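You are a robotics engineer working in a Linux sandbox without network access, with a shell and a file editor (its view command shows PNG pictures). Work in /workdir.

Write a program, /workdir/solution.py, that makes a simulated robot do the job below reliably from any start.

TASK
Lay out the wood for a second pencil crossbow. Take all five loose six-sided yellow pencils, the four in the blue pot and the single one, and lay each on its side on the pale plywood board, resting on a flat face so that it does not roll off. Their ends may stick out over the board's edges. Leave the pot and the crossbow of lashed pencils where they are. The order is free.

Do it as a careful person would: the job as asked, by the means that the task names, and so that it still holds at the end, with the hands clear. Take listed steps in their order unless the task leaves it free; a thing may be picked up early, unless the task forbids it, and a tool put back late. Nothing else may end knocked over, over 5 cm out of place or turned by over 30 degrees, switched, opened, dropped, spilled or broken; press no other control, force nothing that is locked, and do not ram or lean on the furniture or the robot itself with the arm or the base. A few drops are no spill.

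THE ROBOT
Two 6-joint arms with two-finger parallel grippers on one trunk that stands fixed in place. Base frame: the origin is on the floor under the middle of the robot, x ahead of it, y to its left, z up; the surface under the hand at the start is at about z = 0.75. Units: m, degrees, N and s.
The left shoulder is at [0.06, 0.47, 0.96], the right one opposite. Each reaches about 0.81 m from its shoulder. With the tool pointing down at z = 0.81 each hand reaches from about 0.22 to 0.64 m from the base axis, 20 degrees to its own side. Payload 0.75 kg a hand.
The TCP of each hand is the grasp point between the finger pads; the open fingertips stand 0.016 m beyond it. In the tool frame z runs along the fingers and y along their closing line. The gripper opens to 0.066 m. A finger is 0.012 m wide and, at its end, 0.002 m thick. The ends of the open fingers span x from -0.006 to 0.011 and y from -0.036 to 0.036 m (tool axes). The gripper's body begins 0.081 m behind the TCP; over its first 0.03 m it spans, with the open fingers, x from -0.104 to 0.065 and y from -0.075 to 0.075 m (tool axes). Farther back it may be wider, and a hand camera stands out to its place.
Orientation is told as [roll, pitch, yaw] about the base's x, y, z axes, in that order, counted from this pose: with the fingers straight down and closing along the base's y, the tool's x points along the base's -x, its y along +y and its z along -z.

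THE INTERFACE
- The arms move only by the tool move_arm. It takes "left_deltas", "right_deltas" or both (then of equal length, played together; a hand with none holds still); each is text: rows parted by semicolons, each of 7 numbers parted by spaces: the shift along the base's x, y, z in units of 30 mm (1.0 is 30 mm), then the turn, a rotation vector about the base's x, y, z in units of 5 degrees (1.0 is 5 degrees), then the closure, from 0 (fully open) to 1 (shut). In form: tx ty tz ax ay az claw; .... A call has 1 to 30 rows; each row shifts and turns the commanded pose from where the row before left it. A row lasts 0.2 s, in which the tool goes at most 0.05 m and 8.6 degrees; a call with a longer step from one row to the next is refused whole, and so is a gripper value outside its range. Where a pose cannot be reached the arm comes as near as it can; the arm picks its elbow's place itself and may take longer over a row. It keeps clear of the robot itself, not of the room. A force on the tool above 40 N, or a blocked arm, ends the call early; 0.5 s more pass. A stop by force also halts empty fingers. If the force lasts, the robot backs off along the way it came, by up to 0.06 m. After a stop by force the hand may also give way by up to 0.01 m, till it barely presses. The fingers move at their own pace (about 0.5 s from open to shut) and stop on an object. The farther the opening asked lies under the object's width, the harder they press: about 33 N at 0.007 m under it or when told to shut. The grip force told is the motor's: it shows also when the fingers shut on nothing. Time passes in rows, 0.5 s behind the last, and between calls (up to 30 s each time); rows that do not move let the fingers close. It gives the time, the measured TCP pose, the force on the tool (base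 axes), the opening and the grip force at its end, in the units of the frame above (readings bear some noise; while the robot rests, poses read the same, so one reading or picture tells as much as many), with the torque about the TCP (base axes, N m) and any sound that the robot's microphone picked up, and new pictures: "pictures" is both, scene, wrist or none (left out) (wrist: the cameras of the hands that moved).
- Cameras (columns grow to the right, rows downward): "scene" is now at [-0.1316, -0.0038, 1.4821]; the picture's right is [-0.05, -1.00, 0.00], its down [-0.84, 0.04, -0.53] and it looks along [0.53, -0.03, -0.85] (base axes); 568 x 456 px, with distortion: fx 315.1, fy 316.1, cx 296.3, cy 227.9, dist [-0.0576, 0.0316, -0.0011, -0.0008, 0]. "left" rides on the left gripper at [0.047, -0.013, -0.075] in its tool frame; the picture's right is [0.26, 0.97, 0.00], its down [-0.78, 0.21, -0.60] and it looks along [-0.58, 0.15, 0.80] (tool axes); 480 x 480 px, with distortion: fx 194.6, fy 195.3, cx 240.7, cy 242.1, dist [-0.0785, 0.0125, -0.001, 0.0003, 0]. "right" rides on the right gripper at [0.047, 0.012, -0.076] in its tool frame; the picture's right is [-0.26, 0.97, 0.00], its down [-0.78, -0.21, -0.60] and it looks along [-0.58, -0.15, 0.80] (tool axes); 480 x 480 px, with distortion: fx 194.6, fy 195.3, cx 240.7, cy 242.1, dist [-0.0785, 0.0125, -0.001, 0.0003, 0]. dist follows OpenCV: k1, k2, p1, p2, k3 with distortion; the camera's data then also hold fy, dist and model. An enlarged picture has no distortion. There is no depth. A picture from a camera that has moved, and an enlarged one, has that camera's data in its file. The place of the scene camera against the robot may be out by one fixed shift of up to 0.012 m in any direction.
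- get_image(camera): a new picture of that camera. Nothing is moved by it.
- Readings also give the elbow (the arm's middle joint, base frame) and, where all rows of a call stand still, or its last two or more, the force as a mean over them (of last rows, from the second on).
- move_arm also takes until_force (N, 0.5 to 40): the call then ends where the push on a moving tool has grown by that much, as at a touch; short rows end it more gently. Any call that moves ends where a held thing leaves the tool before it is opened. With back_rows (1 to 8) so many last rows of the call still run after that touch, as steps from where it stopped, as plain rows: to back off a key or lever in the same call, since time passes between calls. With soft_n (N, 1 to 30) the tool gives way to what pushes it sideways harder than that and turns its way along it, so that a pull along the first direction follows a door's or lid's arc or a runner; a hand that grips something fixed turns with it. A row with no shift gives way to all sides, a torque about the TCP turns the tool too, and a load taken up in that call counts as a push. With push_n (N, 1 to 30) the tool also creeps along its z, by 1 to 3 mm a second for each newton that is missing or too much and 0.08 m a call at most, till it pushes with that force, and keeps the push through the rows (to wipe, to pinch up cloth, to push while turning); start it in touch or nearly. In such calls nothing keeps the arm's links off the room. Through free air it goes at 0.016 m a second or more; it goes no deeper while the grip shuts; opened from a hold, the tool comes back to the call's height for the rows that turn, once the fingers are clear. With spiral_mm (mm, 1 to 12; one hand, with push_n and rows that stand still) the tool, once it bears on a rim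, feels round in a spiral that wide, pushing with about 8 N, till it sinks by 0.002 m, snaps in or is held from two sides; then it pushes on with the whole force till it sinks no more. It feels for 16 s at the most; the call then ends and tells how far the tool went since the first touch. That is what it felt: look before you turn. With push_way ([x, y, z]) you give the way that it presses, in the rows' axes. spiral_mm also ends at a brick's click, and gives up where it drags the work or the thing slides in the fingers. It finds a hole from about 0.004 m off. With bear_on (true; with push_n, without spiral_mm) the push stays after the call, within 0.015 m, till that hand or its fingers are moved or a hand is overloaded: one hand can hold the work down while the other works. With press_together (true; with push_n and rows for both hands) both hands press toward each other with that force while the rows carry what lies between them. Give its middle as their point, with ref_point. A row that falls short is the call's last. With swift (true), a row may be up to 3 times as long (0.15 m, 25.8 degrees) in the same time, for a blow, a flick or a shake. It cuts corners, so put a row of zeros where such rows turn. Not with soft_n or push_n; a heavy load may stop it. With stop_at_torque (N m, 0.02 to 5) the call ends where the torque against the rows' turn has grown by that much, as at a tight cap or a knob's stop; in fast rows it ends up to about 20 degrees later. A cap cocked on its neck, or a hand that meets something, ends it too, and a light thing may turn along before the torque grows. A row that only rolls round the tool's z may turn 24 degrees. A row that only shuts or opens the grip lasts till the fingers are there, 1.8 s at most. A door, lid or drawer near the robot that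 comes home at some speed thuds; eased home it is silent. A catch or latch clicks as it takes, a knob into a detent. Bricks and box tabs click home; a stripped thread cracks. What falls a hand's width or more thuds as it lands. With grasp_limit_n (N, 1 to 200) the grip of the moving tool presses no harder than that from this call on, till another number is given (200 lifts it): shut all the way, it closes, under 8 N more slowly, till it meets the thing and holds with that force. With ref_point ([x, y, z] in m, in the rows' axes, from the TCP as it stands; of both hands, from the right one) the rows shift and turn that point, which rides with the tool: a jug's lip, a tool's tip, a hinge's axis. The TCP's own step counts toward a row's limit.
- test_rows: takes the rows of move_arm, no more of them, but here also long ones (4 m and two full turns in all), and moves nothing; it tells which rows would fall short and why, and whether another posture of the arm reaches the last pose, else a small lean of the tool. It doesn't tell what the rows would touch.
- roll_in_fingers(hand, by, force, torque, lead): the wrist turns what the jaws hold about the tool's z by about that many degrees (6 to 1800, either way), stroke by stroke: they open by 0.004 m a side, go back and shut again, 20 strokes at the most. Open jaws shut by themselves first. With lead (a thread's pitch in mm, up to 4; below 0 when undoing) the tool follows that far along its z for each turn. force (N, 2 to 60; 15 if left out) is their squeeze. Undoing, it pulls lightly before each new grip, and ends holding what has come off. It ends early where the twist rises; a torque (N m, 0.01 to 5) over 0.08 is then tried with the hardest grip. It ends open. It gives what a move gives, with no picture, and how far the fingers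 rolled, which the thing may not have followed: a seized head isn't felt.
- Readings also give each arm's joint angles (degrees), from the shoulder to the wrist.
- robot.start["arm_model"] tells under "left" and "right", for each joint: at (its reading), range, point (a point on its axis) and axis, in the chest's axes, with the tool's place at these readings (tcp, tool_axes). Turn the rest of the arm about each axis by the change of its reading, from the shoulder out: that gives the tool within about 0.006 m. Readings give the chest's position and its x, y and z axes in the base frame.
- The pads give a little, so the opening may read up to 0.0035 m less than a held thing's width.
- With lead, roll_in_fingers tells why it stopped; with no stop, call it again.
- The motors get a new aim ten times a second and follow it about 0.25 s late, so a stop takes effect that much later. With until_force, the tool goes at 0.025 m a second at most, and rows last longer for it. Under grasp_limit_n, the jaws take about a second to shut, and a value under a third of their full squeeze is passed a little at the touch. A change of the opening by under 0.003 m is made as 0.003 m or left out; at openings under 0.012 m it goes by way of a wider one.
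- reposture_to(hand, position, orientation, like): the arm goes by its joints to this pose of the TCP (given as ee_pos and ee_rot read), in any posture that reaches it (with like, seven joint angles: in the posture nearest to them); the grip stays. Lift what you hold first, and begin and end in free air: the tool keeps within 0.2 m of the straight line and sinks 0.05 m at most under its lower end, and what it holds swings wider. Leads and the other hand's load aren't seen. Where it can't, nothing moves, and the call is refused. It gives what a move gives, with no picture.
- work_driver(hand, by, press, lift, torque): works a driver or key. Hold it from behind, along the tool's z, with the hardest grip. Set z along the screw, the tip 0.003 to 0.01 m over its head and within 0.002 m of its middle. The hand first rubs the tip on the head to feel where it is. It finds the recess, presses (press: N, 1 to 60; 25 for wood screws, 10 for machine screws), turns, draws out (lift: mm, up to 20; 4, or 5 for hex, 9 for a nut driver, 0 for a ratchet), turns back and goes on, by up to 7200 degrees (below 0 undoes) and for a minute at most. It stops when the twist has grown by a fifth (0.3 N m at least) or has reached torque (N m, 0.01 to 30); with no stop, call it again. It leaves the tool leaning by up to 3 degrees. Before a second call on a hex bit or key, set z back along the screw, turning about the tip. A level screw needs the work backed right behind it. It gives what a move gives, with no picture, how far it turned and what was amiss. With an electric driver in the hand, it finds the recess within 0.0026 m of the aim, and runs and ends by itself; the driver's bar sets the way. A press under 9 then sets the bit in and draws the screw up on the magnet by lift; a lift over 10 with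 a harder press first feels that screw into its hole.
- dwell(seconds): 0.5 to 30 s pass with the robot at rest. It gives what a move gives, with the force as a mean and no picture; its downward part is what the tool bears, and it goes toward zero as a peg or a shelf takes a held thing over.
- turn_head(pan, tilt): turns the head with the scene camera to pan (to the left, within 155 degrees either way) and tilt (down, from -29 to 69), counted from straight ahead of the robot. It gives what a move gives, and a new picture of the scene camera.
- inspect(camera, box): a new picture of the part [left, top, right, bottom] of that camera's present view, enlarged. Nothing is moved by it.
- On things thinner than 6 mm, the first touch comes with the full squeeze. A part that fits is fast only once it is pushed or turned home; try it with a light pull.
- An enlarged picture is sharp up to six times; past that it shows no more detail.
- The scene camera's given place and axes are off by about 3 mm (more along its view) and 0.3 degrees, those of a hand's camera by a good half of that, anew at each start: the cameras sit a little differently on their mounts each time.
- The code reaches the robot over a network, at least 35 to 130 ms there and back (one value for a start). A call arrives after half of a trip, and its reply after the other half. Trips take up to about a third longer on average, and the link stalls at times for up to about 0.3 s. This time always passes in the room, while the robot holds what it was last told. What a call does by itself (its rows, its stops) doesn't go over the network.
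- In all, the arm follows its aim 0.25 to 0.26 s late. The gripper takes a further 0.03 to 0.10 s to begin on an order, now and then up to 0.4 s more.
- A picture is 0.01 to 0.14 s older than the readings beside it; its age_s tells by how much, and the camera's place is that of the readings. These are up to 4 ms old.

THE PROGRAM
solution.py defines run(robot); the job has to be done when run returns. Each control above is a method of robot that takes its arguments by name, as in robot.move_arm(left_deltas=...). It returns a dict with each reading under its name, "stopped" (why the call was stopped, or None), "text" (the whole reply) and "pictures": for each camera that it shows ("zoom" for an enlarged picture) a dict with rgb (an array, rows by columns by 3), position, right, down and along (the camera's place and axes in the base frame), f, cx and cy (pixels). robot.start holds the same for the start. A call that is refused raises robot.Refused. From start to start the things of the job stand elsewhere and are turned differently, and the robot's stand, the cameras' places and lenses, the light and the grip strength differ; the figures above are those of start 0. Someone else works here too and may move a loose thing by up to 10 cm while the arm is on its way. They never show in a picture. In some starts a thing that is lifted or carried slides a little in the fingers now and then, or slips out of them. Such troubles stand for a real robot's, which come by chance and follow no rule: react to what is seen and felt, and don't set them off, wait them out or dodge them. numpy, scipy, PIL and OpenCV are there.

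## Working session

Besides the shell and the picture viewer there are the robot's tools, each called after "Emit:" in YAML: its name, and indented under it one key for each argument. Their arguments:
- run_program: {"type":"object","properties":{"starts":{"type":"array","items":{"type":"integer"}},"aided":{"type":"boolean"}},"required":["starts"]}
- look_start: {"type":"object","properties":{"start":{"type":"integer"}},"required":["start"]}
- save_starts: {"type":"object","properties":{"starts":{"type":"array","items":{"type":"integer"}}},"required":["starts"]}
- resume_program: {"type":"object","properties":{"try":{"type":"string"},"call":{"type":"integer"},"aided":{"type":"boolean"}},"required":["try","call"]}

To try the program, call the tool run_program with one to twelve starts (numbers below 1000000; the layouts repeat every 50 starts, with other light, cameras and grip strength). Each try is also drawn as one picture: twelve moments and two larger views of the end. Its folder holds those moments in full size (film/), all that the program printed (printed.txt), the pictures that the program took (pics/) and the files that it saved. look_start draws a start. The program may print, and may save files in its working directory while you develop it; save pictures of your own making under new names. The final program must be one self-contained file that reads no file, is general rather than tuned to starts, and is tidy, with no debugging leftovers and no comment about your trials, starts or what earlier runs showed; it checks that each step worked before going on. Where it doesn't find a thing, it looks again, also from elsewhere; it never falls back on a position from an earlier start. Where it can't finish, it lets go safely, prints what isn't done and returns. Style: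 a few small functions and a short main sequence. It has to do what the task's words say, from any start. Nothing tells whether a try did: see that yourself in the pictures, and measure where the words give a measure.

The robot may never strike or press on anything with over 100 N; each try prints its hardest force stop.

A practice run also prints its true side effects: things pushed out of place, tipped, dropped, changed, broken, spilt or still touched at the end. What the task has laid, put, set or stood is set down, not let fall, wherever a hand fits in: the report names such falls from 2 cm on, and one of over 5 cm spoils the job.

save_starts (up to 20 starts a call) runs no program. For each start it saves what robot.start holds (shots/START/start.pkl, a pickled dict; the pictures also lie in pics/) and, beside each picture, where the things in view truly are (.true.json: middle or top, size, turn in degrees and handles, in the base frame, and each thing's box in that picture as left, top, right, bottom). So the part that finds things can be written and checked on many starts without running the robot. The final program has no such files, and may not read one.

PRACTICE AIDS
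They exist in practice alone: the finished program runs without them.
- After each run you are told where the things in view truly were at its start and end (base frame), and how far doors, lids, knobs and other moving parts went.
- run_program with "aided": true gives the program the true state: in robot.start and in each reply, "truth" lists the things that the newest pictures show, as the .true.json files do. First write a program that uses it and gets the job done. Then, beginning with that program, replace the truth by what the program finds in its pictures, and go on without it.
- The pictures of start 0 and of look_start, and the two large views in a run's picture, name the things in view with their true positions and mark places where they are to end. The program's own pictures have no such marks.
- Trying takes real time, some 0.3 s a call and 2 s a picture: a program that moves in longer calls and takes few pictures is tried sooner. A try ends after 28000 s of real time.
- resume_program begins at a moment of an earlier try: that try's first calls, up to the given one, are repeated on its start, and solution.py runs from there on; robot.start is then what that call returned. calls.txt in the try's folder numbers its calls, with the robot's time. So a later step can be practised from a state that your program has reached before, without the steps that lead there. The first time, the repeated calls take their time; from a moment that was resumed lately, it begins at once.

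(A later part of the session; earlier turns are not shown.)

Emit:
run_program:
  starts: [2]
  aided: true

```text
start 2: the program ran to its end; ended at 38 s after 21 calls; force stops 0; side effects: none; picture: runs/002_start2/film.png
truly, at the start (base frame, m): yellow pencil middle [0.328, -0.227, 0.84], turned -90.0 degrees; plywood board middle [0.31, 0.022, 0.756], turned 54.0 degrees; yellow pencil middle [0.347, -0.192, 0.84], turned -90.0 degrees; yellow pencil middle [0.311, -0.173, 0.84], turned -90.0 degrees; yellow pencil middle [0.293, -0.208, 0.84], turned -90.0 degrees; yellow pencil middle [0.34, 0.25, 0.754], turned -90.0 degrees; rubber band middle [0.509, 0.109, 0.751]; pencil pot middle [0.32, -0.2, 0.8], turned -90.0 degrees; knotted rubber band middle [0.524, -0.294, 0.751]; knotted rubber band middle [0.517, -0.355, 0.751]; spare plastic dart middle [0.518, 0.333, 0.756], turned -88.0 degrees; rubber band middle [0.682, 0.1, 0.751]; spare plastic dart middle [0.533, 0.333, 0.756], turned -89.0 degrees; spare plastic dart middle [0.548, 0.324, 0.756], turned -90.0 degrees; red dart tray middle [0.54, 0.33, 0.758], turned -90.0 degrees; lamp head middle [0.728, -0.306, 1.219], turned to 0.0 degrees (shut -50.0, open 25.0)
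truly, at the end (base frame, m): yellow pencil middle [0.328, -0.227, 0.84], turned -90.0 degrees; plywood board middle [0.31, 0.022, 0.756], turned 54.0 degrees; yellow pencil middle [0.347, -0.192, 0.84], turned -90.0 degrees; yellow pencil middle [0.311, -0.173, 0.84], turned -90.0 degrees; yellow pencil middle [0.293, -0.208, 0.84], turned -90.0 degrees; yellow pencil middle [0.34, 0.25, 0.754], turned -90.0 degrees; pencil pot middle [0.32, -0.2, 0.8], turned -90.0 degrees; rubber band middle [0.509, 0.109, 0.751]; spare plastic dart middle [0.518, 0.333, 0.756], turned -88.0 degrees; spare plastic dart middle [0.533, 0.333, 0.756], turned -89.0 degrees; red dart tray middle [0.54, 0.33, 0.758], turned -90.0 degrees; spare plastic dart middle [0.548, 0.324, 0.756], turned -90.0 degrees; spare plastic dart middle [0.562, 0.331, 0.756], turned -91.0 degrees; red target paddle middle [0.659, 0.374, 0.807], turned to -0.0 degrees (shut 0.0, open 92.0)
truly, parts that move: lamp head turns from -50 (shut) to 25 (open) degrees: 0 at the start, 0 to 0 on the way, 0 at the end; red target paddle turns from 0 (shut) to 92 (open) degrees: -0 at the start, -0 to -0 on the way, -0 at the end
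.066 None 17.1 2.0
right [0.31  0.022 0.88 ] err mm [ -1.1  -5.1 -18.5] deg [-1.5  1.6  0.1] [63.3, 28.9, 0.0, 92.4, -1.8, 30.9, 4.6] [8.4, 17.4, -4.4] 0.066 None 18.9 2.2
right [0.31  0.022 1.   ] err mm [ -0.6  -1.8 -22.2] deg [-1.8  1.7  0.1] [63.4, 21.3, 0.0, 80.9, -1.3, 50.3, 4.0] [0.9, -0.1, -9.7] 0.066 None 20.8 1.7
right [ 0.3  -0.23  1.  ] err mm [-2.   2.4 -1.9] deg [-0.   0.9  0.7] [41.0, -26.9, 0.0, 141.8, 26.2, 17.9, -31.0] [9.7, 8.4, 1.2] 0.066 None 23.6 2.4
right [ 0.26 -0.28  0.95] err mm [ 0.1 -0.2  4.2] deg [0.2 0.4 0.7] [31.4, -36.9, 0.0, 164.0, 107.5, 17.6, -117.8] [7.6, 6.4, 3.1] 0.066 None 25.3 1.7
right [ 0.3  -0.23  1.02] err mm [-2.1 -2.5  1.9] deg [0.5 0.2 0.5] [40.0, -30.1, 0.0, 139.6, 22.5, 22.4, -27.5] [-6.7, -6.0, -6.7] 0.066 None 27.1 1.2
right [ 0.3  -0.23  1.02] err mm [-2.5 -3.2 -0.1] deg [-0.8  1.4  0.4] [40.2, -29.6, 0.0, 138.7, 19.9, 24.1, -109.7] [-6.1, -6.7, -5.6] 0.066 None 30.5 2.5
right [ 0.3  -0.23  0.98] err mm [-1.1 -0.5 14.8] deg [  9.   12.3 -13.8] [41.9, -26.9, 0.0, 142.2, 19.2, 17.0, -173.2] [-1.1, 0.8, 5.7] 0.066 None 33.3 2.1
time: 33.3
left_ee_pos: [0.3007, 0.3977, 1.0555]
left_ee_rot: [-0.9, 0.3, 0.3]
left_ft_force: [3.7, -1.2, -0.6]
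left_moment: [-0.04, -0.11, 0.05]
left_opening: 0.0656
left_grasp_force: 0.0
left_joint angles: [15.9, -20.3, 0.0, 111.6, 1.0, 88.8, 16.1]
left_elbow: [0.013, 0.4831, 1.2618]
right_ee_pos: [0.2989, -0.2305, 0.9948]
right_ee_rot: [-29.8, 40.7, -172.1]
right_ft_force: [-1.1, 0.8, 5.7]
right_moment: [0.3, 0.33, -0.36]
right_opening: 0.066
right_grasp_force: 0.1
right_joint angles: [41.9, -26.9, 0.0, 142.2, 19.2, 17.0, -173.2]
right_elbow: [-0.0019, -0.525, 1.254]
right hand out of reach, approached as far as the arm can: row 10 (row 10: joint 6 at its end (1 is at the shoulder); short by 0.003 m and 4.0 degrees)
right joints allow a turn about the tool's z of: [350.0, 0.0]
chest position: [0.0001, 0.0001, 0.9601]
chest axes: [[1.0, 0.0, 0.0], [0.0, 1.0, 0.0], [0.0, 0.0, 1.0]]
head pan, tilt: [12.7, 51.0]
right [0.31  0.022 1.   ] err mm [-2.9 -2.8  7.9] deg [  2.3   7.8 -16. ] [64.2, 19.7, 0.0, 77.5, -3.5, 55.0, -146.4] [-7.7, -17.0, -5.0] 0.066 None 36.1 1.9
right [0.31  0.022 0.88 ] err mm [-1.7 -0.7 11.6] deg [  2.6   7.8 -15.9] [64.2, 26.6, 0.0, 89.9, -4.6, 35.3, -144.8] [1.3, 0.3, 5.3] 0.066 None 38.1 1.6
right hand would fall short: row 2 (row 2: joint 2 at its end (1 is at the shoulder); short by 0.107 m and 0.0 degrees; no clear posture reaches the last pose from here)
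```

```bash
cd /workdir; ls runs/002_start2 runs/002_start2/pics; head -c 3500 runs/002_start2/printed.txt; cat > mont.py <<'E'
import sys,glob
from PIL import Image, ImageDraw
def mont(files,out,cols=4,size=480):
    rows=(len(files)+cols-1)//cols
    W=Image.new('RGB',(size*cols,size*rows))
    for i,f in enumerate(files):
        im=Image.open(f).convert('RGB'); s=size/max(im.size); im=im.resize((int(im.width*s),int(im.height*s)),Image.LANCZOS)
        ImageDraw.Draw(im).text((3,3),f.split('/')[-1],fill=(255,0,255))
        W.paste(im,(size*(i%cols),size*(i//cols)))
    W.save(out)
if __name__=='__main__':
    mont(sys.argv[4:],sys.argv[1],int(sys.argv[2]),int(sys.argv[3]))
E
python3 mont.py m1.png 3 540 runs/002_start2/pics/*zoom.png
```

```text
runs/002_start2:
calls.txt
film
film.png
log.pkl
pics
printed.txt
solution.py

runs/002_start2/pics:
000_left.json
000_left.png
000_right.json
000_right.png
000_scene.json
000_scene.png
001_zoom.json
001_zoom.png
002_zoom.json
002_zoom.png
003_zoom.json
003_zoom.png
004_left.json
004_left.png
004_scene.json
004_scene.png
005_left.json
005_left.png
005_scene.json
005_scene.png
006_left.json
006_left.png
007_left.json
007_left.png
011_right.json
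011_right.png
011_scene.json
011_scene.png
012_right.json
012_right.png
012_scene.json
012_scene.png
013_right.json
013_right.png
013_scene.json
013_scene.png
014_right.json
014_right.png
015_right.json
015_right.png
015_scene.json
015_scene.png
016_right.json
016_right.png
016_scene.json
016_scene.png
018_right.json
018_right.png
018_scene.json
018_scene.png
019_right.json
019_right.png
019_scene.json
019_scene.png
020_right.json
020_right.png
021_right.json
021_right.png
021_scene.json
021_scene.png
<class 'list'> [{'name': 'yellow pencil', 'centre': [0.328, -0.227, 0.84], 'size': [0.008, 0.007, 0.175], 'yaw': -90.0, 'tilt': 12, 'foot_top_z': [0.754, 0.927]}, {'name': 'plywood board', 'centre': [0.31, 0.022, 0.756], 'size': [0.15, 0.11, 0.012], 'yaw': 54.0, 'tilt': 0, 'foot_top_z': [0.75, 0.762]}, {'name': 'y
5.01 times; it has an f, cx and cy of its own
{'position': array([-0.1254,  0.0184,  1.4915]), 'right': array([ 0.2198, -0.9755,  0.    ]), 'down': array([-0.7576, -0.1707, -0.63  ]), 'along': array([ 0.6146,  0.1385, -0.7766]), 'f': 1227.5, 'cx': 457.2, 'cy': 124.7, 'age_s': 0.1, 'rgb': (453, 568, 3)}
left [0.3 0.3 1. ] err mm [ 0.6 -3.8  4.3] deg [-0.6  0.9  0.1] [35.2, -10.4, 0.0, 112.3, 1.1, 78.5, 5.0] [10.5, -9.3, 1.8] 0.066 None 3.0 2.3
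left [0.34 0.25 0.85] err mm [-0.5  2.4 11.4] deg [-0.9 -0.5 -0. ] [37.7, 10.5, 0.0, 117.1, 0.5, 51.6, 37.3] [-1.3, 2.2, 4.7] 0.066 None 5.2 1.9
left [0.34 0.25 0.8 ] err mm [ 0.9  0.9 12.8] deg [-1.2 -0.5 -0. ] [37.6, 17.1, 0.0, 119.2, 1.0, 42.7, 36.9] [3.1, -2.5, 6.9] 0.033 None 6.5 1.3
left [0.34 0.25 0.8 ] err mm [ 0.5  2.  11.8] deg [-0.9 -0.7  0.1] [37.6, 17.1, 0.0, 119.5, 0.5, 42.4, 37.2] [4.8, -2.6, 5.1] 0.0 None 7.9 1.2
left [0.34 0.25 0.8 ] err mm [ 0.2  2.2 11.6] deg [-0.9 -0.6  0.1] [37.6, 17.1, 0.0, 119.5, 0.5, 42.4, 37.2] [3.3, -1.6, 4.8] 0.0 None 9.1 0.8
left [0.3  0.4  1.05] err mm [-0.3 -2.3  1.4] deg [-0.7  1.   0.2] [16.0, -20.0, 0.0, 112.2, 1.0, 88.6, 16.1] [-0.7, -1.8, -8.8] 0.0656 None 12.1 2.1
right [0.31  0.022 1.   ] err mm [-0.1 -1.2 -0.3] deg [ 0.2  0.6 -0.3] [62.8, 48.1, 0.0, 25.8, 0.6, 106.3, 3.2] [-13.4, -25.6, -10.1] 0.066 None 15.1 2.7
right [0.31  0.022 0.88 ] err mm [ -0.9  -4.2 -11. ] deg [-0.7  1.1 -0.1] [62.7, 46.0, 0.0, 54.9, 0.6, 80.3, 2.7] [9.1, 17.1, 1.2] 0.066 None 17.1 2.0
right [0.31  0.022 0.88 ] err mm [ -1.1  -5.1 -18.5] deg [-1.5  1.6  0.1] [63.3, 28.9, 0.0, 92.4, -1.8, 30.9, 4.6] [8.4, 17.4, -4.4] 0.066 None 18.9 2.2
right [0.31  0.022 1.   ] err mm [ -0.6  -1.8 -22.2] deg [-1.8  1.7  0.1] [63.4, 21.3, 0.0, 80.9, -1.3, 50.3, 4.0] [0.9, -0.1, -9.7] 0.066 None 20.8 1.7
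right [ 0.3  -0.23  1.  ] err mm [-2.   2.4 -1.9] deg [-0.   0.9  0.7] [41.0, -26.9, 0.0, 141.8, 26.2, 17.9, -31.0] [9.7, 8.4, 1.2] 0.066 None 23.6 2.4
right [ 0.26 -0.28  0.95] err mm [ 0.1 -0.2  4.2] deg [0.2 0.4 0.7] [31.4, -36.9, 0.0, 164.0, 107.5, 17.6, -117.8] [7.6, 6.4, 3.1] 0.066 None 25.3 1.7
right [ 0.3  -0.23  1.02] err mm [-2.1 -2.5  1.9] deg [0.5 0.2 0.5] [40.0, -30.1, 0.0, 139.6, 22.5, 22.4, -27.5] [-6.7, -6.0, -6.7] 0.066 None 27.1 1.2
right [ 0.3  -0.23  1.02] err mm [-2.5 -3.2 -0.1] deg [-0.8  1.4  0.4] [40.2, -29.6, 0.0, 138.7, 19.9, 24.1, -109.7] [-6.1, -6.7, -5.6] 0.066 None 30.5 2.5
right [ 0.3  -0.23  0.98] err mm [-1.1 -0.5 14.8] deg [  9.   12.3 -13.8] [41.9, -26.9, 0.0, 142.2, 19.2, 17.0, -173.2] [-1.1, 0.8, 5.7] 0.066 None 33.3 2.1
time: 33.3
left_ee_pos: [0.3007, 0.3977, 1.0555]
left_ee_rot: [-0.9, 0.3, 0.3]
left_ft_force: [3.7, -1.2, -0.6]
left_moment: [-0.04, -0.11, 0.05]
left_opening: 0.0656
left_grasp_force: 0.0
left_joint angles: [15.9, -20.3, 0.0, 111.6, 1.0, 88.8, 16.1]
left_elbow: [0.013, 0.4831, 1.2618]
right_ee_pos: [0.2989, -0.2305, 0.9948]
right_ee_rot: [-29.8, 40.7, -172.1]
right_ft_force: [-1.1, 0.8, 5.7]
right_moment: [0.3, 0.33, -0.36]
right_opening: 0.066
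right_grasp_force: 0.1
right_joint angles: [41.9, -26.9, 0.0, 142.2, 19.2, 17.0, -173.2]
right_elbow: [-0.0019, -0.525, 1.254]
right hand out of reach, approached as far as the arm c
```

View /workdir/runs/002_start2/film.png

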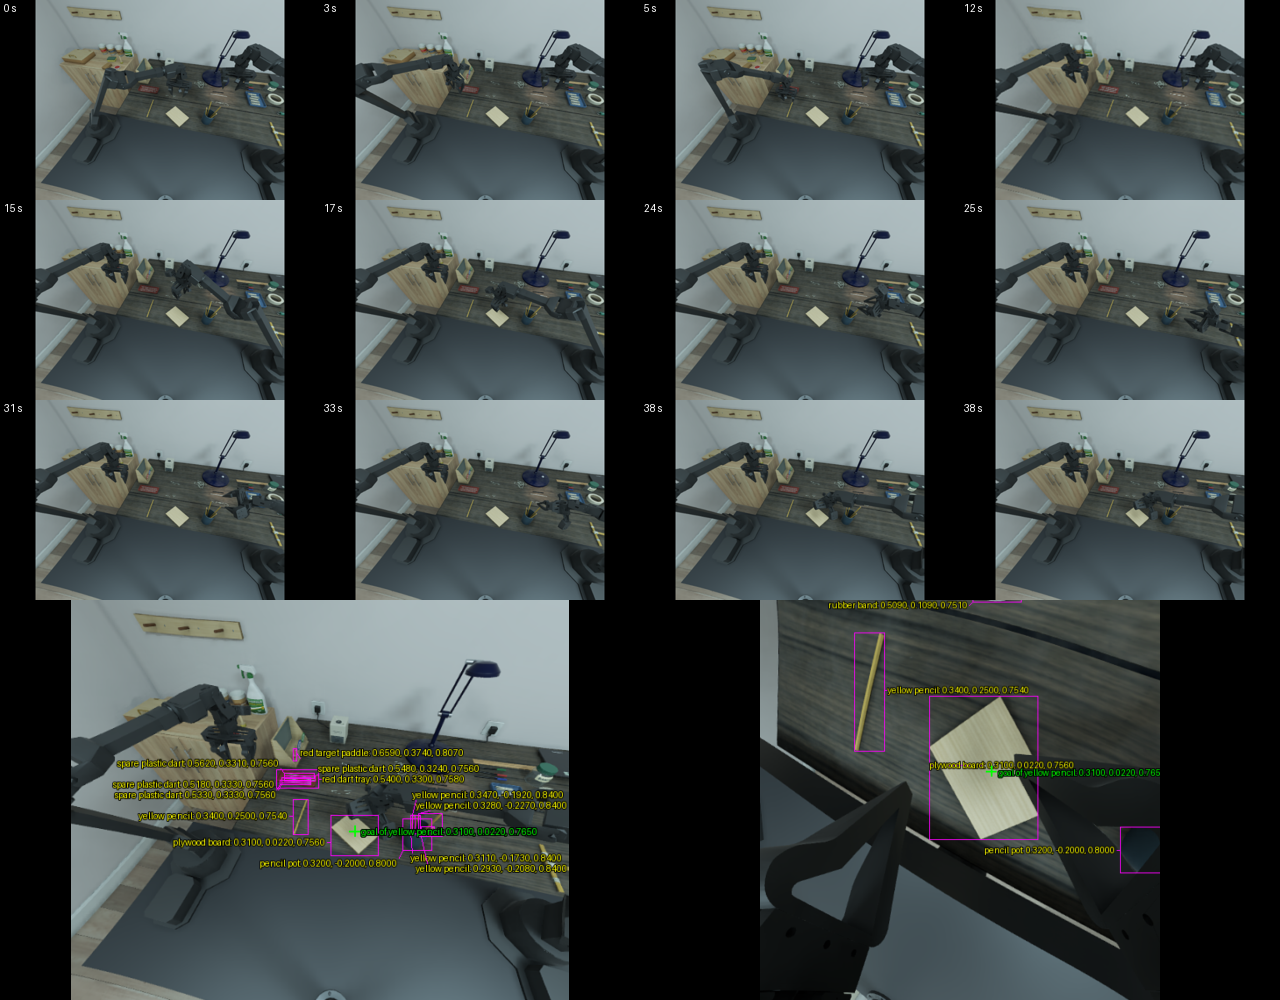

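View /workdir/m1.png

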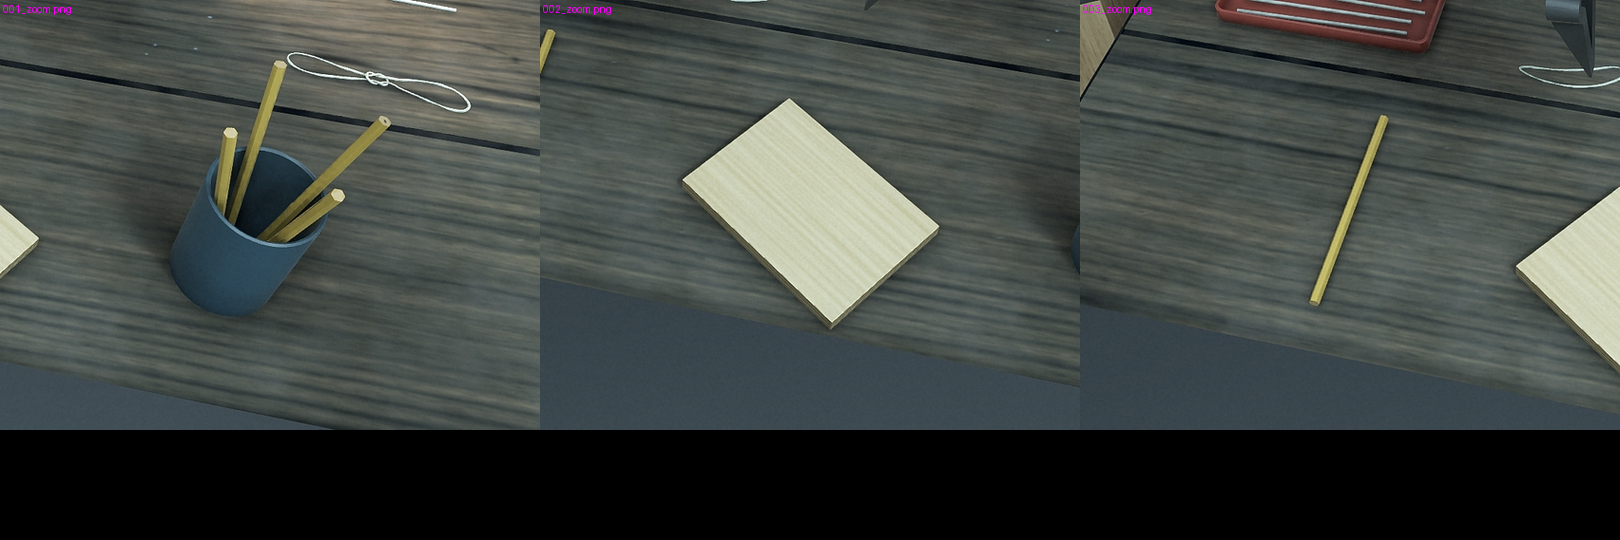

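```bash
cd /workdir; P=runs/002_start2/pics; python3 mont.py m1.png 4 480 $P/004_left.png $P/005_left.png $P/006_left.png $P/007_left.png $P/011_right.png $P/012_right.png $P/013_right.png $P/015_right.png $P/016_right.png $P/018_right.png $P/019_right.png $P/020_right.png; cat runs/002_start2/calls.txt | cut -c1-200 | head -8
```

```text
1 0.1 s inspect
2 0.1 s inspect
3 0.2 s inspect
4 3.0 s move_arm
5 5.2 s move_arm
6 6.5 s move_arm
7 7.9 s move_arm
8 9.1 s move_arm
```

View /workdir/m1.png

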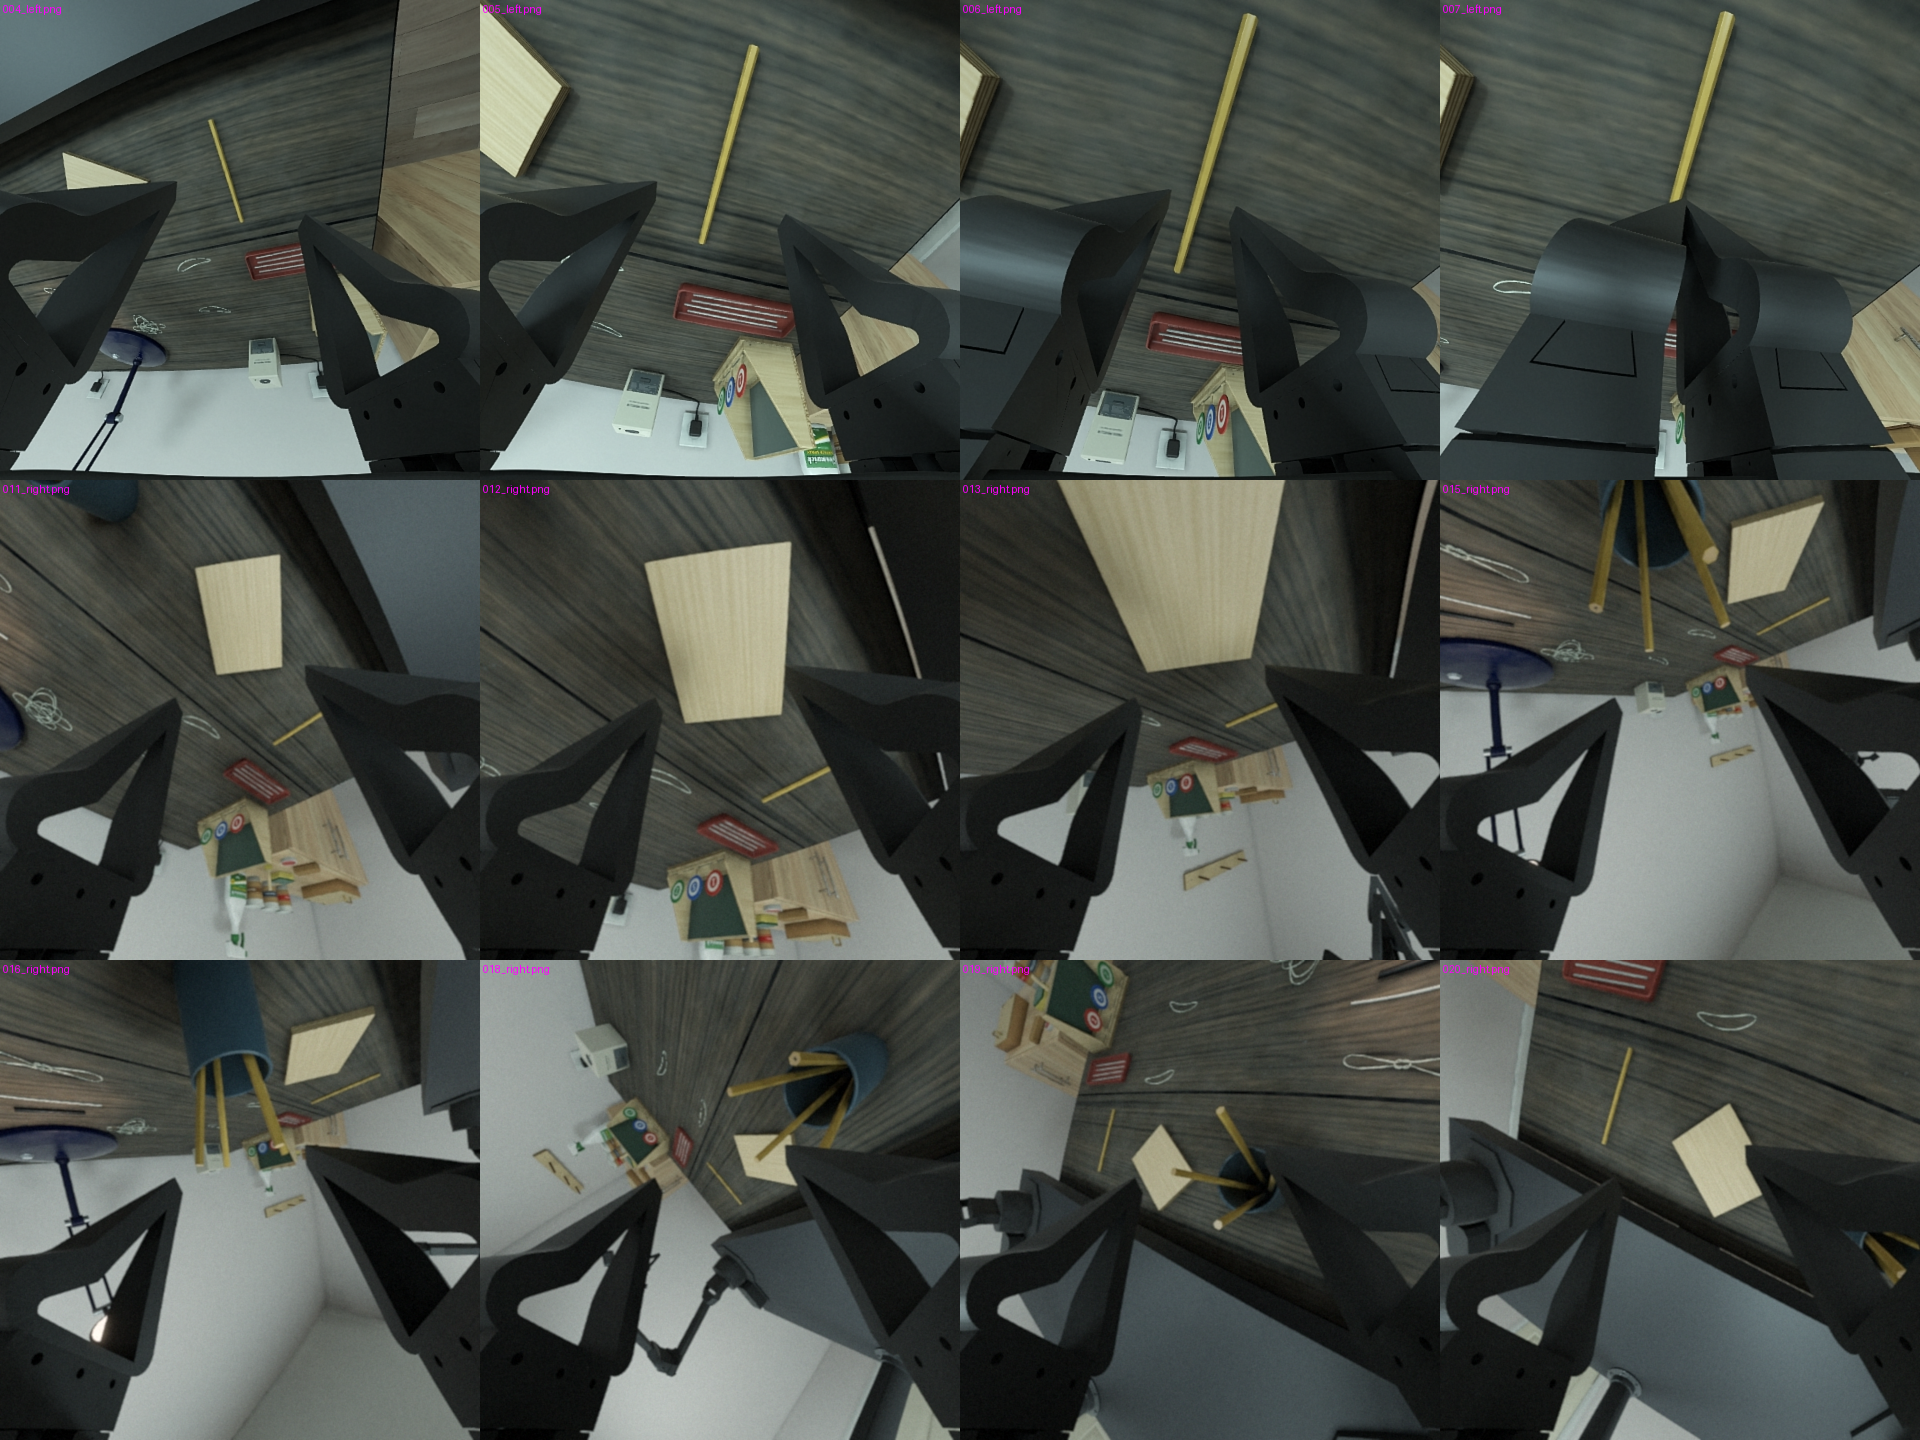

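```bash
cd /workdir; cat > an1.py <<'E'
import pickle, numpy as np, cv2
from scipy.spatial.transform import Rotation as Rot
from scipy.optimize import least_squares
np.set_printoptions(suppress=True,precision=4,linewidth=160)
L=pickle.load(open('runs/002_start2/log.pkl','rb'))
R0=np.diag([-1.,1,-1])
bc=np.array([0.31,0.022,0.762]); a=np.radians(54)
ex=np.array([np.cos(a),np.sin(a),0]); ey=np.array([-np.sin(a),np.cos(a),0])
C=np.array([bc+sx*0.075*ex+sy*0.055*ey for sx,sy in[(1,1),(-1,1),(-1,-1),(1,-1)]])
def K(c): return np.array([[c['f'],0,c['cx']],[0,c.get('fy',c['f']),c['cy']],[0,0,1]])
for i,r in enumerate(L):
    for n,c in r['pictures'].items():
        Rc=np.array([c['right'],c['down'],c['along']]); t=c['position']
        d=Rc@(bc-t)
        if d[2]<0.05: continue
        uv=cv2.projectPoints(d[None],np.zeros(3),np.zeros(3),K(c),c.get('dist',np.zeros(5)))[0].ravel()
        h,w=c['rgb'].shape[:2]
        if not(0<uv[0]<w and 0<uv[1]<h): continue
        g=c['rgb'].astype(float); m=((g[...,0]>115)&(g[...,0]-g[...,2]>15)).astype(np.uint8)
        k,lab=cv2.connectedComponents(m); l=lab[int(uv[1]),int(uv[0])]
        if l==0: continue
        cnt=max(cv2.findContours((lab==l).astype(np.uint8),cv2.RETR_EXTERNAL,cv2.CHAIN_APPROX_NONE)[0],key=len).astype(np.float64)
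        xy=cv2.undistortPoints(cnt,K(c),c.get('dist',np.zeros(5))).reshape(-1,2); ray=np.c_[xy,np.ones(len(xy))]
        def res(x):
            dd=ray@Rc@Rot.from_rotvec(x[:3]).as_matrix().T; o=t+x[3:]
            P=o+dd*((0.762-o[2])/dd[:,2])[:,None]-bc
            return np.maximum(abs(P@ex)-0.075,abs(P@ey)-0.055)*1000+0.5*d[2]/c['f']*1000
        s=least_squares(res,np.zeros(6),loss='cauchy',f_scale=3); s=least_squares(res,s.x,loss='cauchy',f_scale=1)
        out=f"{i} {n} rot {np.round(np.degrees(s.x[:3]),2)} pos {np.round(s.x[3:]*1000,1)} rms {np.sqrt(np.mean(s.fun**2)):.2f}"
        if n in('left','right'):
            p=np.array(r[n+'_ee_pos']); Rt=Rot.from_euler('xyz',r[n+'_ee_rot'],degrees=True).as_matrix()@R0
            pt=t+s.x[3:]+Rot.from_rotvec(s.x[:3]).apply(p-t)
            out+=f" tcp err {np.round((pt-p)*1000,1)} rot(tool) {np.round(Rt.T@np.degrees(s.x[:3]),1)} cam in tool {Rt.T@(t-p)}"
        print(out)
E
python3 an1.py
```

```text
0 scene rot [ 0.09  0.21 -0.29] pos [ 0.6 -1.7 -7.4] rms 0.87
0 right rot [-0.96 -0.25  2.18] pos [ 0.6 -0.1 -3.2] rms 0.38 tcp err [ 1.3  0.4 -2.8] rot(tool) [ 1.  -0.3 -2.2] cam in tool [ 0.0468  0.0116 -0.0754]
0 left rot [-1.25  2.09 -0.81] pos [5.2 3.4 3.2] rms 0.32 tcp err [2.5 1.1 1.2] rot(tool) [1.3 2.1 0.8] cam in tool [ 0.0479 -0.0114 -0.0753]
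2 zoom rot [-0.96 -0.56 -0.73] pos [ -7.3  16.5 -15.9] rms 0.55
4 scene rot [ 0.53 -0.05 -0.25] pos [-3.3 -7.7 -9.2] rms 0.90
5 scene rot [ 0.22 -0.05 -0.41] pos [-2.7 -2.7 -9.7] rms 0.85
10 scene rot [ 0.75 -0.3  -0.14] pos [ -4.4 -11.2 -14.7] rms 0.82
10 right rot [-0.67 -1.28  1.9 ] pos [-1.8  0.7 -2.1] rms 0.42 tcp err [-1.3  1.  -1.7] rot(tool) [ 1.5 -0.  -1.9] cam in tool [ 0.0479  0.0119 -0.0756]
11 scene rot [ 0.58 -0.25 -0.34] pos [ -4.9  -7.7 -12.1] rms 9.95
11 right rot [-0.68 -0.71  2.47] pos [ 1.5  0.5 -0.9] rms 0.29 tcp err [ 1.   1.  -0.9] rot(tool) [ 1.   0.3 -2.5] cam in tool [ 0.0479  0.0117 -0.0755]
12 scene rot [-0.51 -1.36 -0.49] pos [-18.6   6.8 -20.4] rms 15.18
12 right rot [ 6.23 -4.44  5.41] pos [-11.7 -32.7  -9.8] rms 2.69 tcp err [-14.8 -24.    1. ] rot(tool) [-1.9 -7.6 -5.2] cam in tool [ 0.0473  0.0118 -0.0756]
13 right rot [-1.49 -1.05  2.3 ] pos [4.8 2.9 0. ] rms 15.19 tcp err [ 3.1  3.6 -0.7] rot(tool) [ 0.4  0.8 -2.8] cam in tool [ 0.0478  0.012  -0.0758]
14 scene rot [ 0.66  0.05 -0.2 ] pos [-1.2 -9.6 -9.3] rms 0.90
14 right rot [-1.54 -1.28  2.37] pos [ 3.9  1.8 -4.9] rms 0.57 tcp err [ 1.7  4.1 -5.2] rot(tool) [-0.5  0.4 -3. ] cam in tool [ 0.0474  0.0119 -0.0757]
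15 scene rot [ 0.16 -0.1  -0.28] pos [ -2.8  -2.8 -10.9] rms 0.91
15 right rot [-1.62 -1.39  2.33] pos [ 3.5  5.3 -5.1] rms 0.82 tcp err [ 0.9  8.  -5.3] rot(tool) [-1.   0.4 -3. ] cam in tool [ 0.0475  0.012  -0.0761]
17 scene rot [ 0.26 -0.57 -0.31] pos [ -8.4  -3.9 -15.1] rms 0.93
17 right rot [-1.05 -3.18  1.82] pos [-10.9  -5.6  -6.4] rms 16.38 tcp err [-11.4  -6.1  -7.5] rot(tool) [ 1.3  0.6 -3.5] cam in tool [ 0.0476  0.0127 -0.0755]
18 scene rot [ 0.21 -0.11 -0.29] pos [-4.2 -3.5 -9.1] rms 0.88
18 right rot [-1.79 -0.9   2.23] pos [ 3.9  8.8 -4.2] rms 8.35 tcp err [ 3.3  6.3 -5.8] rot(tool) [ 0.  -0.9 -2.9] cam in tool [ 0.0473  0.0131 -0.0758]
19 right rot [-1.59 -1.58  2.38] pos [ 0.8  6.3 -2.2] rms 7.38 tcp err [ 2.4  2.9 -3.5] rot(tool) [-1.  -0.1 -3.1] cam in tool [ 0.0469  0.0134 -0.0756]
20 scene rot [-0.21 -0.17 -0.5 ] pos [ -4.1   3.4 -11.3] rms 5.95
20 right rot [-0.9  -1.66  2.58] pos [-0.8  3.8  0.8] rms 9.07 tcp err [ 0.8  1.4 -0.2] rot(tool) [-0.3  0.3 -3.2] cam in tool [ 0.0468  0.0135 -0.0756]
```

```bash
cd /workdir; cat > kin.py <<'E'
import numpy as np, pickle, time
from scipy.spatial.transform import Rotation as Rot
np.set_printoptions(suppress=True,precision=4,linewidth=200)
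R0=np.diag([-1.,1,-1])
SIDE={'left':-1,'right':1}
M=np.array([[0,0,1.],[0,1,0],[-1,0,0]])
UP,FORE,HAND,BEND=0.30585,0.3,0.1998,11.227
def shoulder(h): return np.array([0.06,-0.47*SIDE[h],0.96])
def pose(r,h):
    return np.array(r[h+'_ee_pos']), Rot.from_euler('xyz',r[h+'_ee_rot'],degrees=True).as_matrix()@R0
def joints(r,h): return np.delete(r[h+'_joint angles'],2)
def E(s,a): return Rot.from_euler(s,a,degrees=True).as_matrix()
def fk(h,q):
    s=SIDE[h]
    el=shoulder(h)+E('ZY',[s*q[0],q[1]+BEND])[:,2]*UP
    F=E('ZY',[s*q[0],q[1]+q[2]-90]); w=el+F[:,0]*FORE
    R=F@E('XYX',[s*q[3],q[4],s*q[5]])@M
    return w+R[:,2]*HAND,R
def ik(h,p,R):
    s=SIDE[h]; d=p-R[:,2]*HAND-shoulder(h); L=np.linalg.norm(d)
    az=np.degrees(np.arctan2(d[1],d[0])); el=np.degrees(np.arcsin(d[2]/L))
    a=np.degrees(np.arccos((UP**2+L*L-FORE**2)/(2*UP*L))); b=np.degrees(np.arccos((FORE**2+L*L-UP**2)/(2*FORE*L)))
    q2=90-el-a-BEND; pitch=b-el
    w=Rot.from_matrix(E('ZY',[az,pitch]).T@R@M.T).as_euler('XYX',degrees=True)
    return np.array([s*az,q2,pitch+90-q2,s*w[0],w[1],s*w[2]])
def ori(az,tilt,roll=0): return E('ZYZ',[az,-tilt,roll])@R0
E
cat kin.py > solution.py; cat >> solution.py <<'E'
LOG=[]
def run(robot):
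    r=robot.start
    cmd={h:pose(r,h) for h in('left','right')}
    def show(tag,h,r,tp=None):
        p,R=cmd[h]; pm,Rm=pose(r,h)
        print(tag,'qc',np.round(ik(h,p,R),1),'qm-qc',np.round(ik(h,pm,Rm)-ik(h,p,R),2),'err',np.round((pm-(p if tp is None else tp))*1000,1),r[h+'_ft_force'],r['stopped'],r['time'])
        r['tag']=tag; LOG.append(r)
    def rep(h,p,R):
        p=np.array(p,float); q=ik(h,p,R)
        try: r=robot.reposture_to(hand=h,position=list(p),orientation=list(Rot.from_matrix(R@R0).as_euler('xyz',degrees=True)),like=list(np.insert(q,2,0)))
        except robot.Refused as e: print('refused',e); return
        cmd[h]=(p,R); show('rep',h,r); return r
    def go(h,p,R,claw=0,pics='none',tp=None,tag='go',**k):
        p0,Rp=cmd[h]; d=np.array(p)-p0; w=Rot.from_matrix(R@Rp.T).as_rotvec(degrees=True)
        n=int(max(np.linalg.norm(d)/0.015,np.linalg.norm(w)/7.5))+1
        row=' '.join('%.5f'%v for v in [*(d/n/0.03),*(w/n/5),claw])
        r=robot.move_arm(**{h+'_deltas':';'.join([row]*n)},pictures=pics,**k)
        cmd[h]=(np.array(p,float),R); show(tag,h,r,tp); return r
    def servo(h,p,R,r,n=3):
        for i in range(n):
            pm,Rm=pose(r,h)
            r=go(h,cmd[h][0]+p-pm,R@Rm.T@cmd[h][1],tp=p,tag='servo%d'%i,pics='wrist' if i==n-1 else 'none')
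        return r
    T={t['name']:t for t in r['truth']}
    pot=np.array(T['pencil pot']['centre']); bd=np.array(T['plywood board']['centre'])
    rep('left',[0.3,0.45,1.05],ori(0,0))
    h='right'
    p=np.array([bd[0]+0.02,bd[1]+0.03,0.9]); R=ori(60,0)
    rep(h,p+[0,0,0.1],R)
    r=rep(h,p,R); print(r['text'])
    show('dwell',h,robot.dwell(seconds=1)); r=robot.dwell(seconds=5); show('dwell',h,r)
    for d in ([0,0,0],[0,0.03,0],[0,0,0],[0,-0.03,0],[0,0,0],[0.02,0,0],[0,0,0],[-0.02,0,0],[0,0,0],[0,0,-0.03],[0,0,0],[0,0,0.02],[0,0,0]):
        r=servo(h,p+R@d,R,r)
    for a in (20,0,-20,0):
        r=servo(h,p,ori(60,0,a),r)
    p=np.array([0.33,-0.05,1.05])
    rep(h,p,ori(60,20)); r=rep(h,p,ori(110,70)); 
    r=rep(h,p,ori(90,90))
    rep('left',[0.28,0.06,1.1],ori(-60,30))
    r=robot.get_image(camera='left'); LOG.append(r)
    r=rep(h,p,ori(90,90,-40))
    r=robot.get_image(camera='scene'); LOG.append(r); c=r['pictures']['scene']
    d=p-c['position']; z=d@c['along']; u,v=c['cx']+c['f']*(d@c['right'])/z, c['cy']+c['f']*(d@c['down'])/z
    LOG.append(robot.inspect(camera='scene',box=[int(u-25),int(v-35),int(u+60),int(v+35)]))
    LOG.append(robot.inspect(camera='scene',box=[int(u-25),int(v-80),int(u+170),int(v+80)]))
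    r=rep(h,p,ori(90,90,50))
    LOG.append(robot.inspect(camera='scene',box=[int(u-25),int(v-35),int(u+60),int(v+35)]))
    LOG.append(robot.inspect(camera='scene',box=[int(u-25),int(v-80),int(u+170),int(v+80)]))
    LOG.append(robot.inspect(camera='right',box=[150,120,330,300]))
    pickle.dump([robot.start]+LOG,open('log.pkl','wb'))
E
```

```text
(no output)
```

Emit:
run_program:
  starts: [10]
  aided: true

```text
start 10: the program ran to its end; ended at 70 s after 69 calls; force stops 0; side effects: none; picture: runs/003_start10/film.png
truly, at the start (base frame, m): yellow pencil middle [0.279, -0.277, 0.84], turned -90.0 degrees; plywood board middle [0.329, -0.06, 0.756], turned 121.0 degrees; yellow pencil middle [0.297, -0.242, 0.84], turned -90.0 degrees; yellow pencil middle [0.261, -0.223, 0.84], turned -90.0 degrees; yellow pencil middle [0.243, -0.258, 0.84], turned -90.0 degrees; yellow pencil middle [0.29, 0.2, 0.754], turned -90.0 degrees; pencil pot middle [0.27, -0.25, 0.8], turned -90.0 degrees; rubber band middle [0.458, 0.059, 0.751]; knotted rubber band middle [0.467, -0.405, 0.751]; knotted rubber band middle [0.474, -0.344, 0.751]; white plastic dart middle [0.563, -0.37, 0.751], turned -90.0 degrees; pen barrel middle [0.599, -0.368, 0.754], turned 93.0 degrees; rubber band middle [0.632, 0.05, 0.751]; spare plastic dart middle [0.468, 0.283, 0.756], turned -88.0 degrees; spare plastic dart middle [0.483, 0.283, 0.756], turned -89.0 degrees; spare plastic dart middle [0.498, 0.274, 0.756], turned -90.0 degrees
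truly, at the end (base frame, m): yellow pencil middle [0.279, -0.277, 0.84], turned -90.0 degrees; plywood board middle [0.329, -0.06, 0.756], turned 121.0 degrees; yellow pencil middle [0.297, -0.242, 0.84], turned -90.0 degrees; yellow pencil middle [0.261, -0.223, 0.84], turned -90.0 degrees; yellow pencil middle [0.243, -0.258, 0.84], turned -90.0 degrees; yellow pencil middle [0.29, 0.2, 0.754], turned -90.0 degrees; pencil pot middle [0.27, -0.25, 0.8], turned -90.0 degrees; rubber band middle [0.458, 0.059, 0.751]; rubber band middle [0.632, 0.05, 0.751]; spare plastic dart middle [0.468, 0.283, 0.756], turned -88.0 degrees
truly, parts that move: red target paddle turns from 0 (shut) to 92 (open) degrees: -0 at the start, -0 to -0 on the way, -0 at the end
.2  78.5 -23.7] qm-qc [-0.14  2.57  0.07  0.12  0.02 -0.02] err [ 1.8 -0.6 -0.2] [13.4, 20.7, -0.2] None 48.0
servo2 qc [ 56.8  35.6  63.1  -0.1  78.6 -23.3] qm-qc [-0.17  2.51  0.18 -0.01 -0.2  -0.22] err [ 0.8 -0.1  0. ] [7.1, 9.1, -3.3] None 48.7
servo0 qc [57.2 35.8 62.8 -0.9 79.1 -2.6] qm-qc [-0.19  2.33  0.42  0.15  0.05 -0.46] err [-1.2 -1.3  0.5] [-1.8, -4.1, -6.3] None 49.9
servo1 qc [56.9 35.9 62.8 -0.1 78.6 -2.8] qm-qc [ 0.13  2.21  0.19 -0.07  0.59 -0.03] err [-2.3  0.6  2.2] [-0.7, -1.1, -4.4] None 50.6
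servo2 qc [56.6 36.  63.   0.1 78.  -3.3] qm-qc [ 0.25  2.18 -0.24 -0.17  0.55  0.19] err [0.5 2.1 2.5] [7.8, 14.4, 1.0] None 51.4
servo0 qc [56.8 36.1 63.3 -0.7 78.2 17. ] qm-qc [ 0.    2.05  0.08 -0.09  0.08 -0.26] err [ 1.8 -0.9 -0.4] [6.0, 10.1, -0.9] None 52.7
servo1 qc [56.7 36.2 63.1  0.1 78.6 17. ] qm-qc [ 0.06  1.9   0.39  0.12 -0.14 -0.07] err [-1.3  0.3 -0.2] [3.0, 4.8, -2.7] None 53.7
servo2 qc [56.6 36.3 62.8 -0.1 78.8 16.8] qm-qc [0.13 1.81 0.46 0.26 0.05 0.18] err [-1.4 -0.1  0.5] [-5.0, -6.2, -5.5] None 54.4
servo0 qc [56.3 36.4 62.6  0.6 78.7 -3.9] qm-qc [ 0.2   1.56  0.52 -0.17  0.1   0.43] err [ 0.5 -0.6  1.9] [-6.7, -8.1, -4.4] None 55.6
servo1 qc [56.5 36.6 62.7  0.2 78.5 -3.7] qm-qc [-0.04  1.37  0.43  0.25  0.3   0.12] err [ 0.6 -0.6  2.2] [-2.5, -3.7, -2.1] None 56.3
servo2 qc [56.7 36.8 62.8 -0.3 78.3 -3.4] qm-qc [-0.23  1.24  0.27  0.19  0.08 -0.05] err [2.5 0.2 2. ] [4.1, 6.6, 1.9] None 57.1
rep qc [56.8 14.1 75.6  1.2 70.3 -3.4] qm-qc [-0.17  2.29  0.02  0.1   0.11 -0.14] err [  2.5   1.7 -20.2] [11.1, 15.4, 5.7] None 58.3
rep qc [  36.1   15.3   97.3   76.6   68.2 -107.1] qm-qc [ 0.19  1.39 -0.15 -0.73  0.13  0.45] err [ -0.2   1.3 -12.4] [7.5, 6.3, -0.3] None 60.5
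rep qc [  39.2   11.5  118.4  117.6   61.  -137.1] qm-qc [-0.21  2.24 -0.03 -0.33  0.43 -0.  ] err [  2.3   1.1 -17.9] [11.3, 7.7, -5.2] None 62.0
rep qc [62.3  1.2 86.1 -1.3 62.8  2.6] qm-qc [-0.29  0.29  0.63  0.07  0.67  0.18] err [ 0.4  3.8 -7.9] [-5.8, 12.9, -5.9] None 63.9
rep qc [ 39.2  11.5 118.4 117.6  61.  -97.1] qm-qc [-0.06  1.93  0.16 -0.23 -0.18 -0.23] err [  2.    1.1 -17.9] [6.8, 6.6, -5.5] None 65.2
rep qc [ 39.2  11.5 118.4 117.6  61.  172.9] qm-qc [-0.04  1.78  0.26 -0.31 -0.15 -0.31] err [  1.2   0.8 -17.4] [3.4, 3.2, -4.6] None 69.5
```

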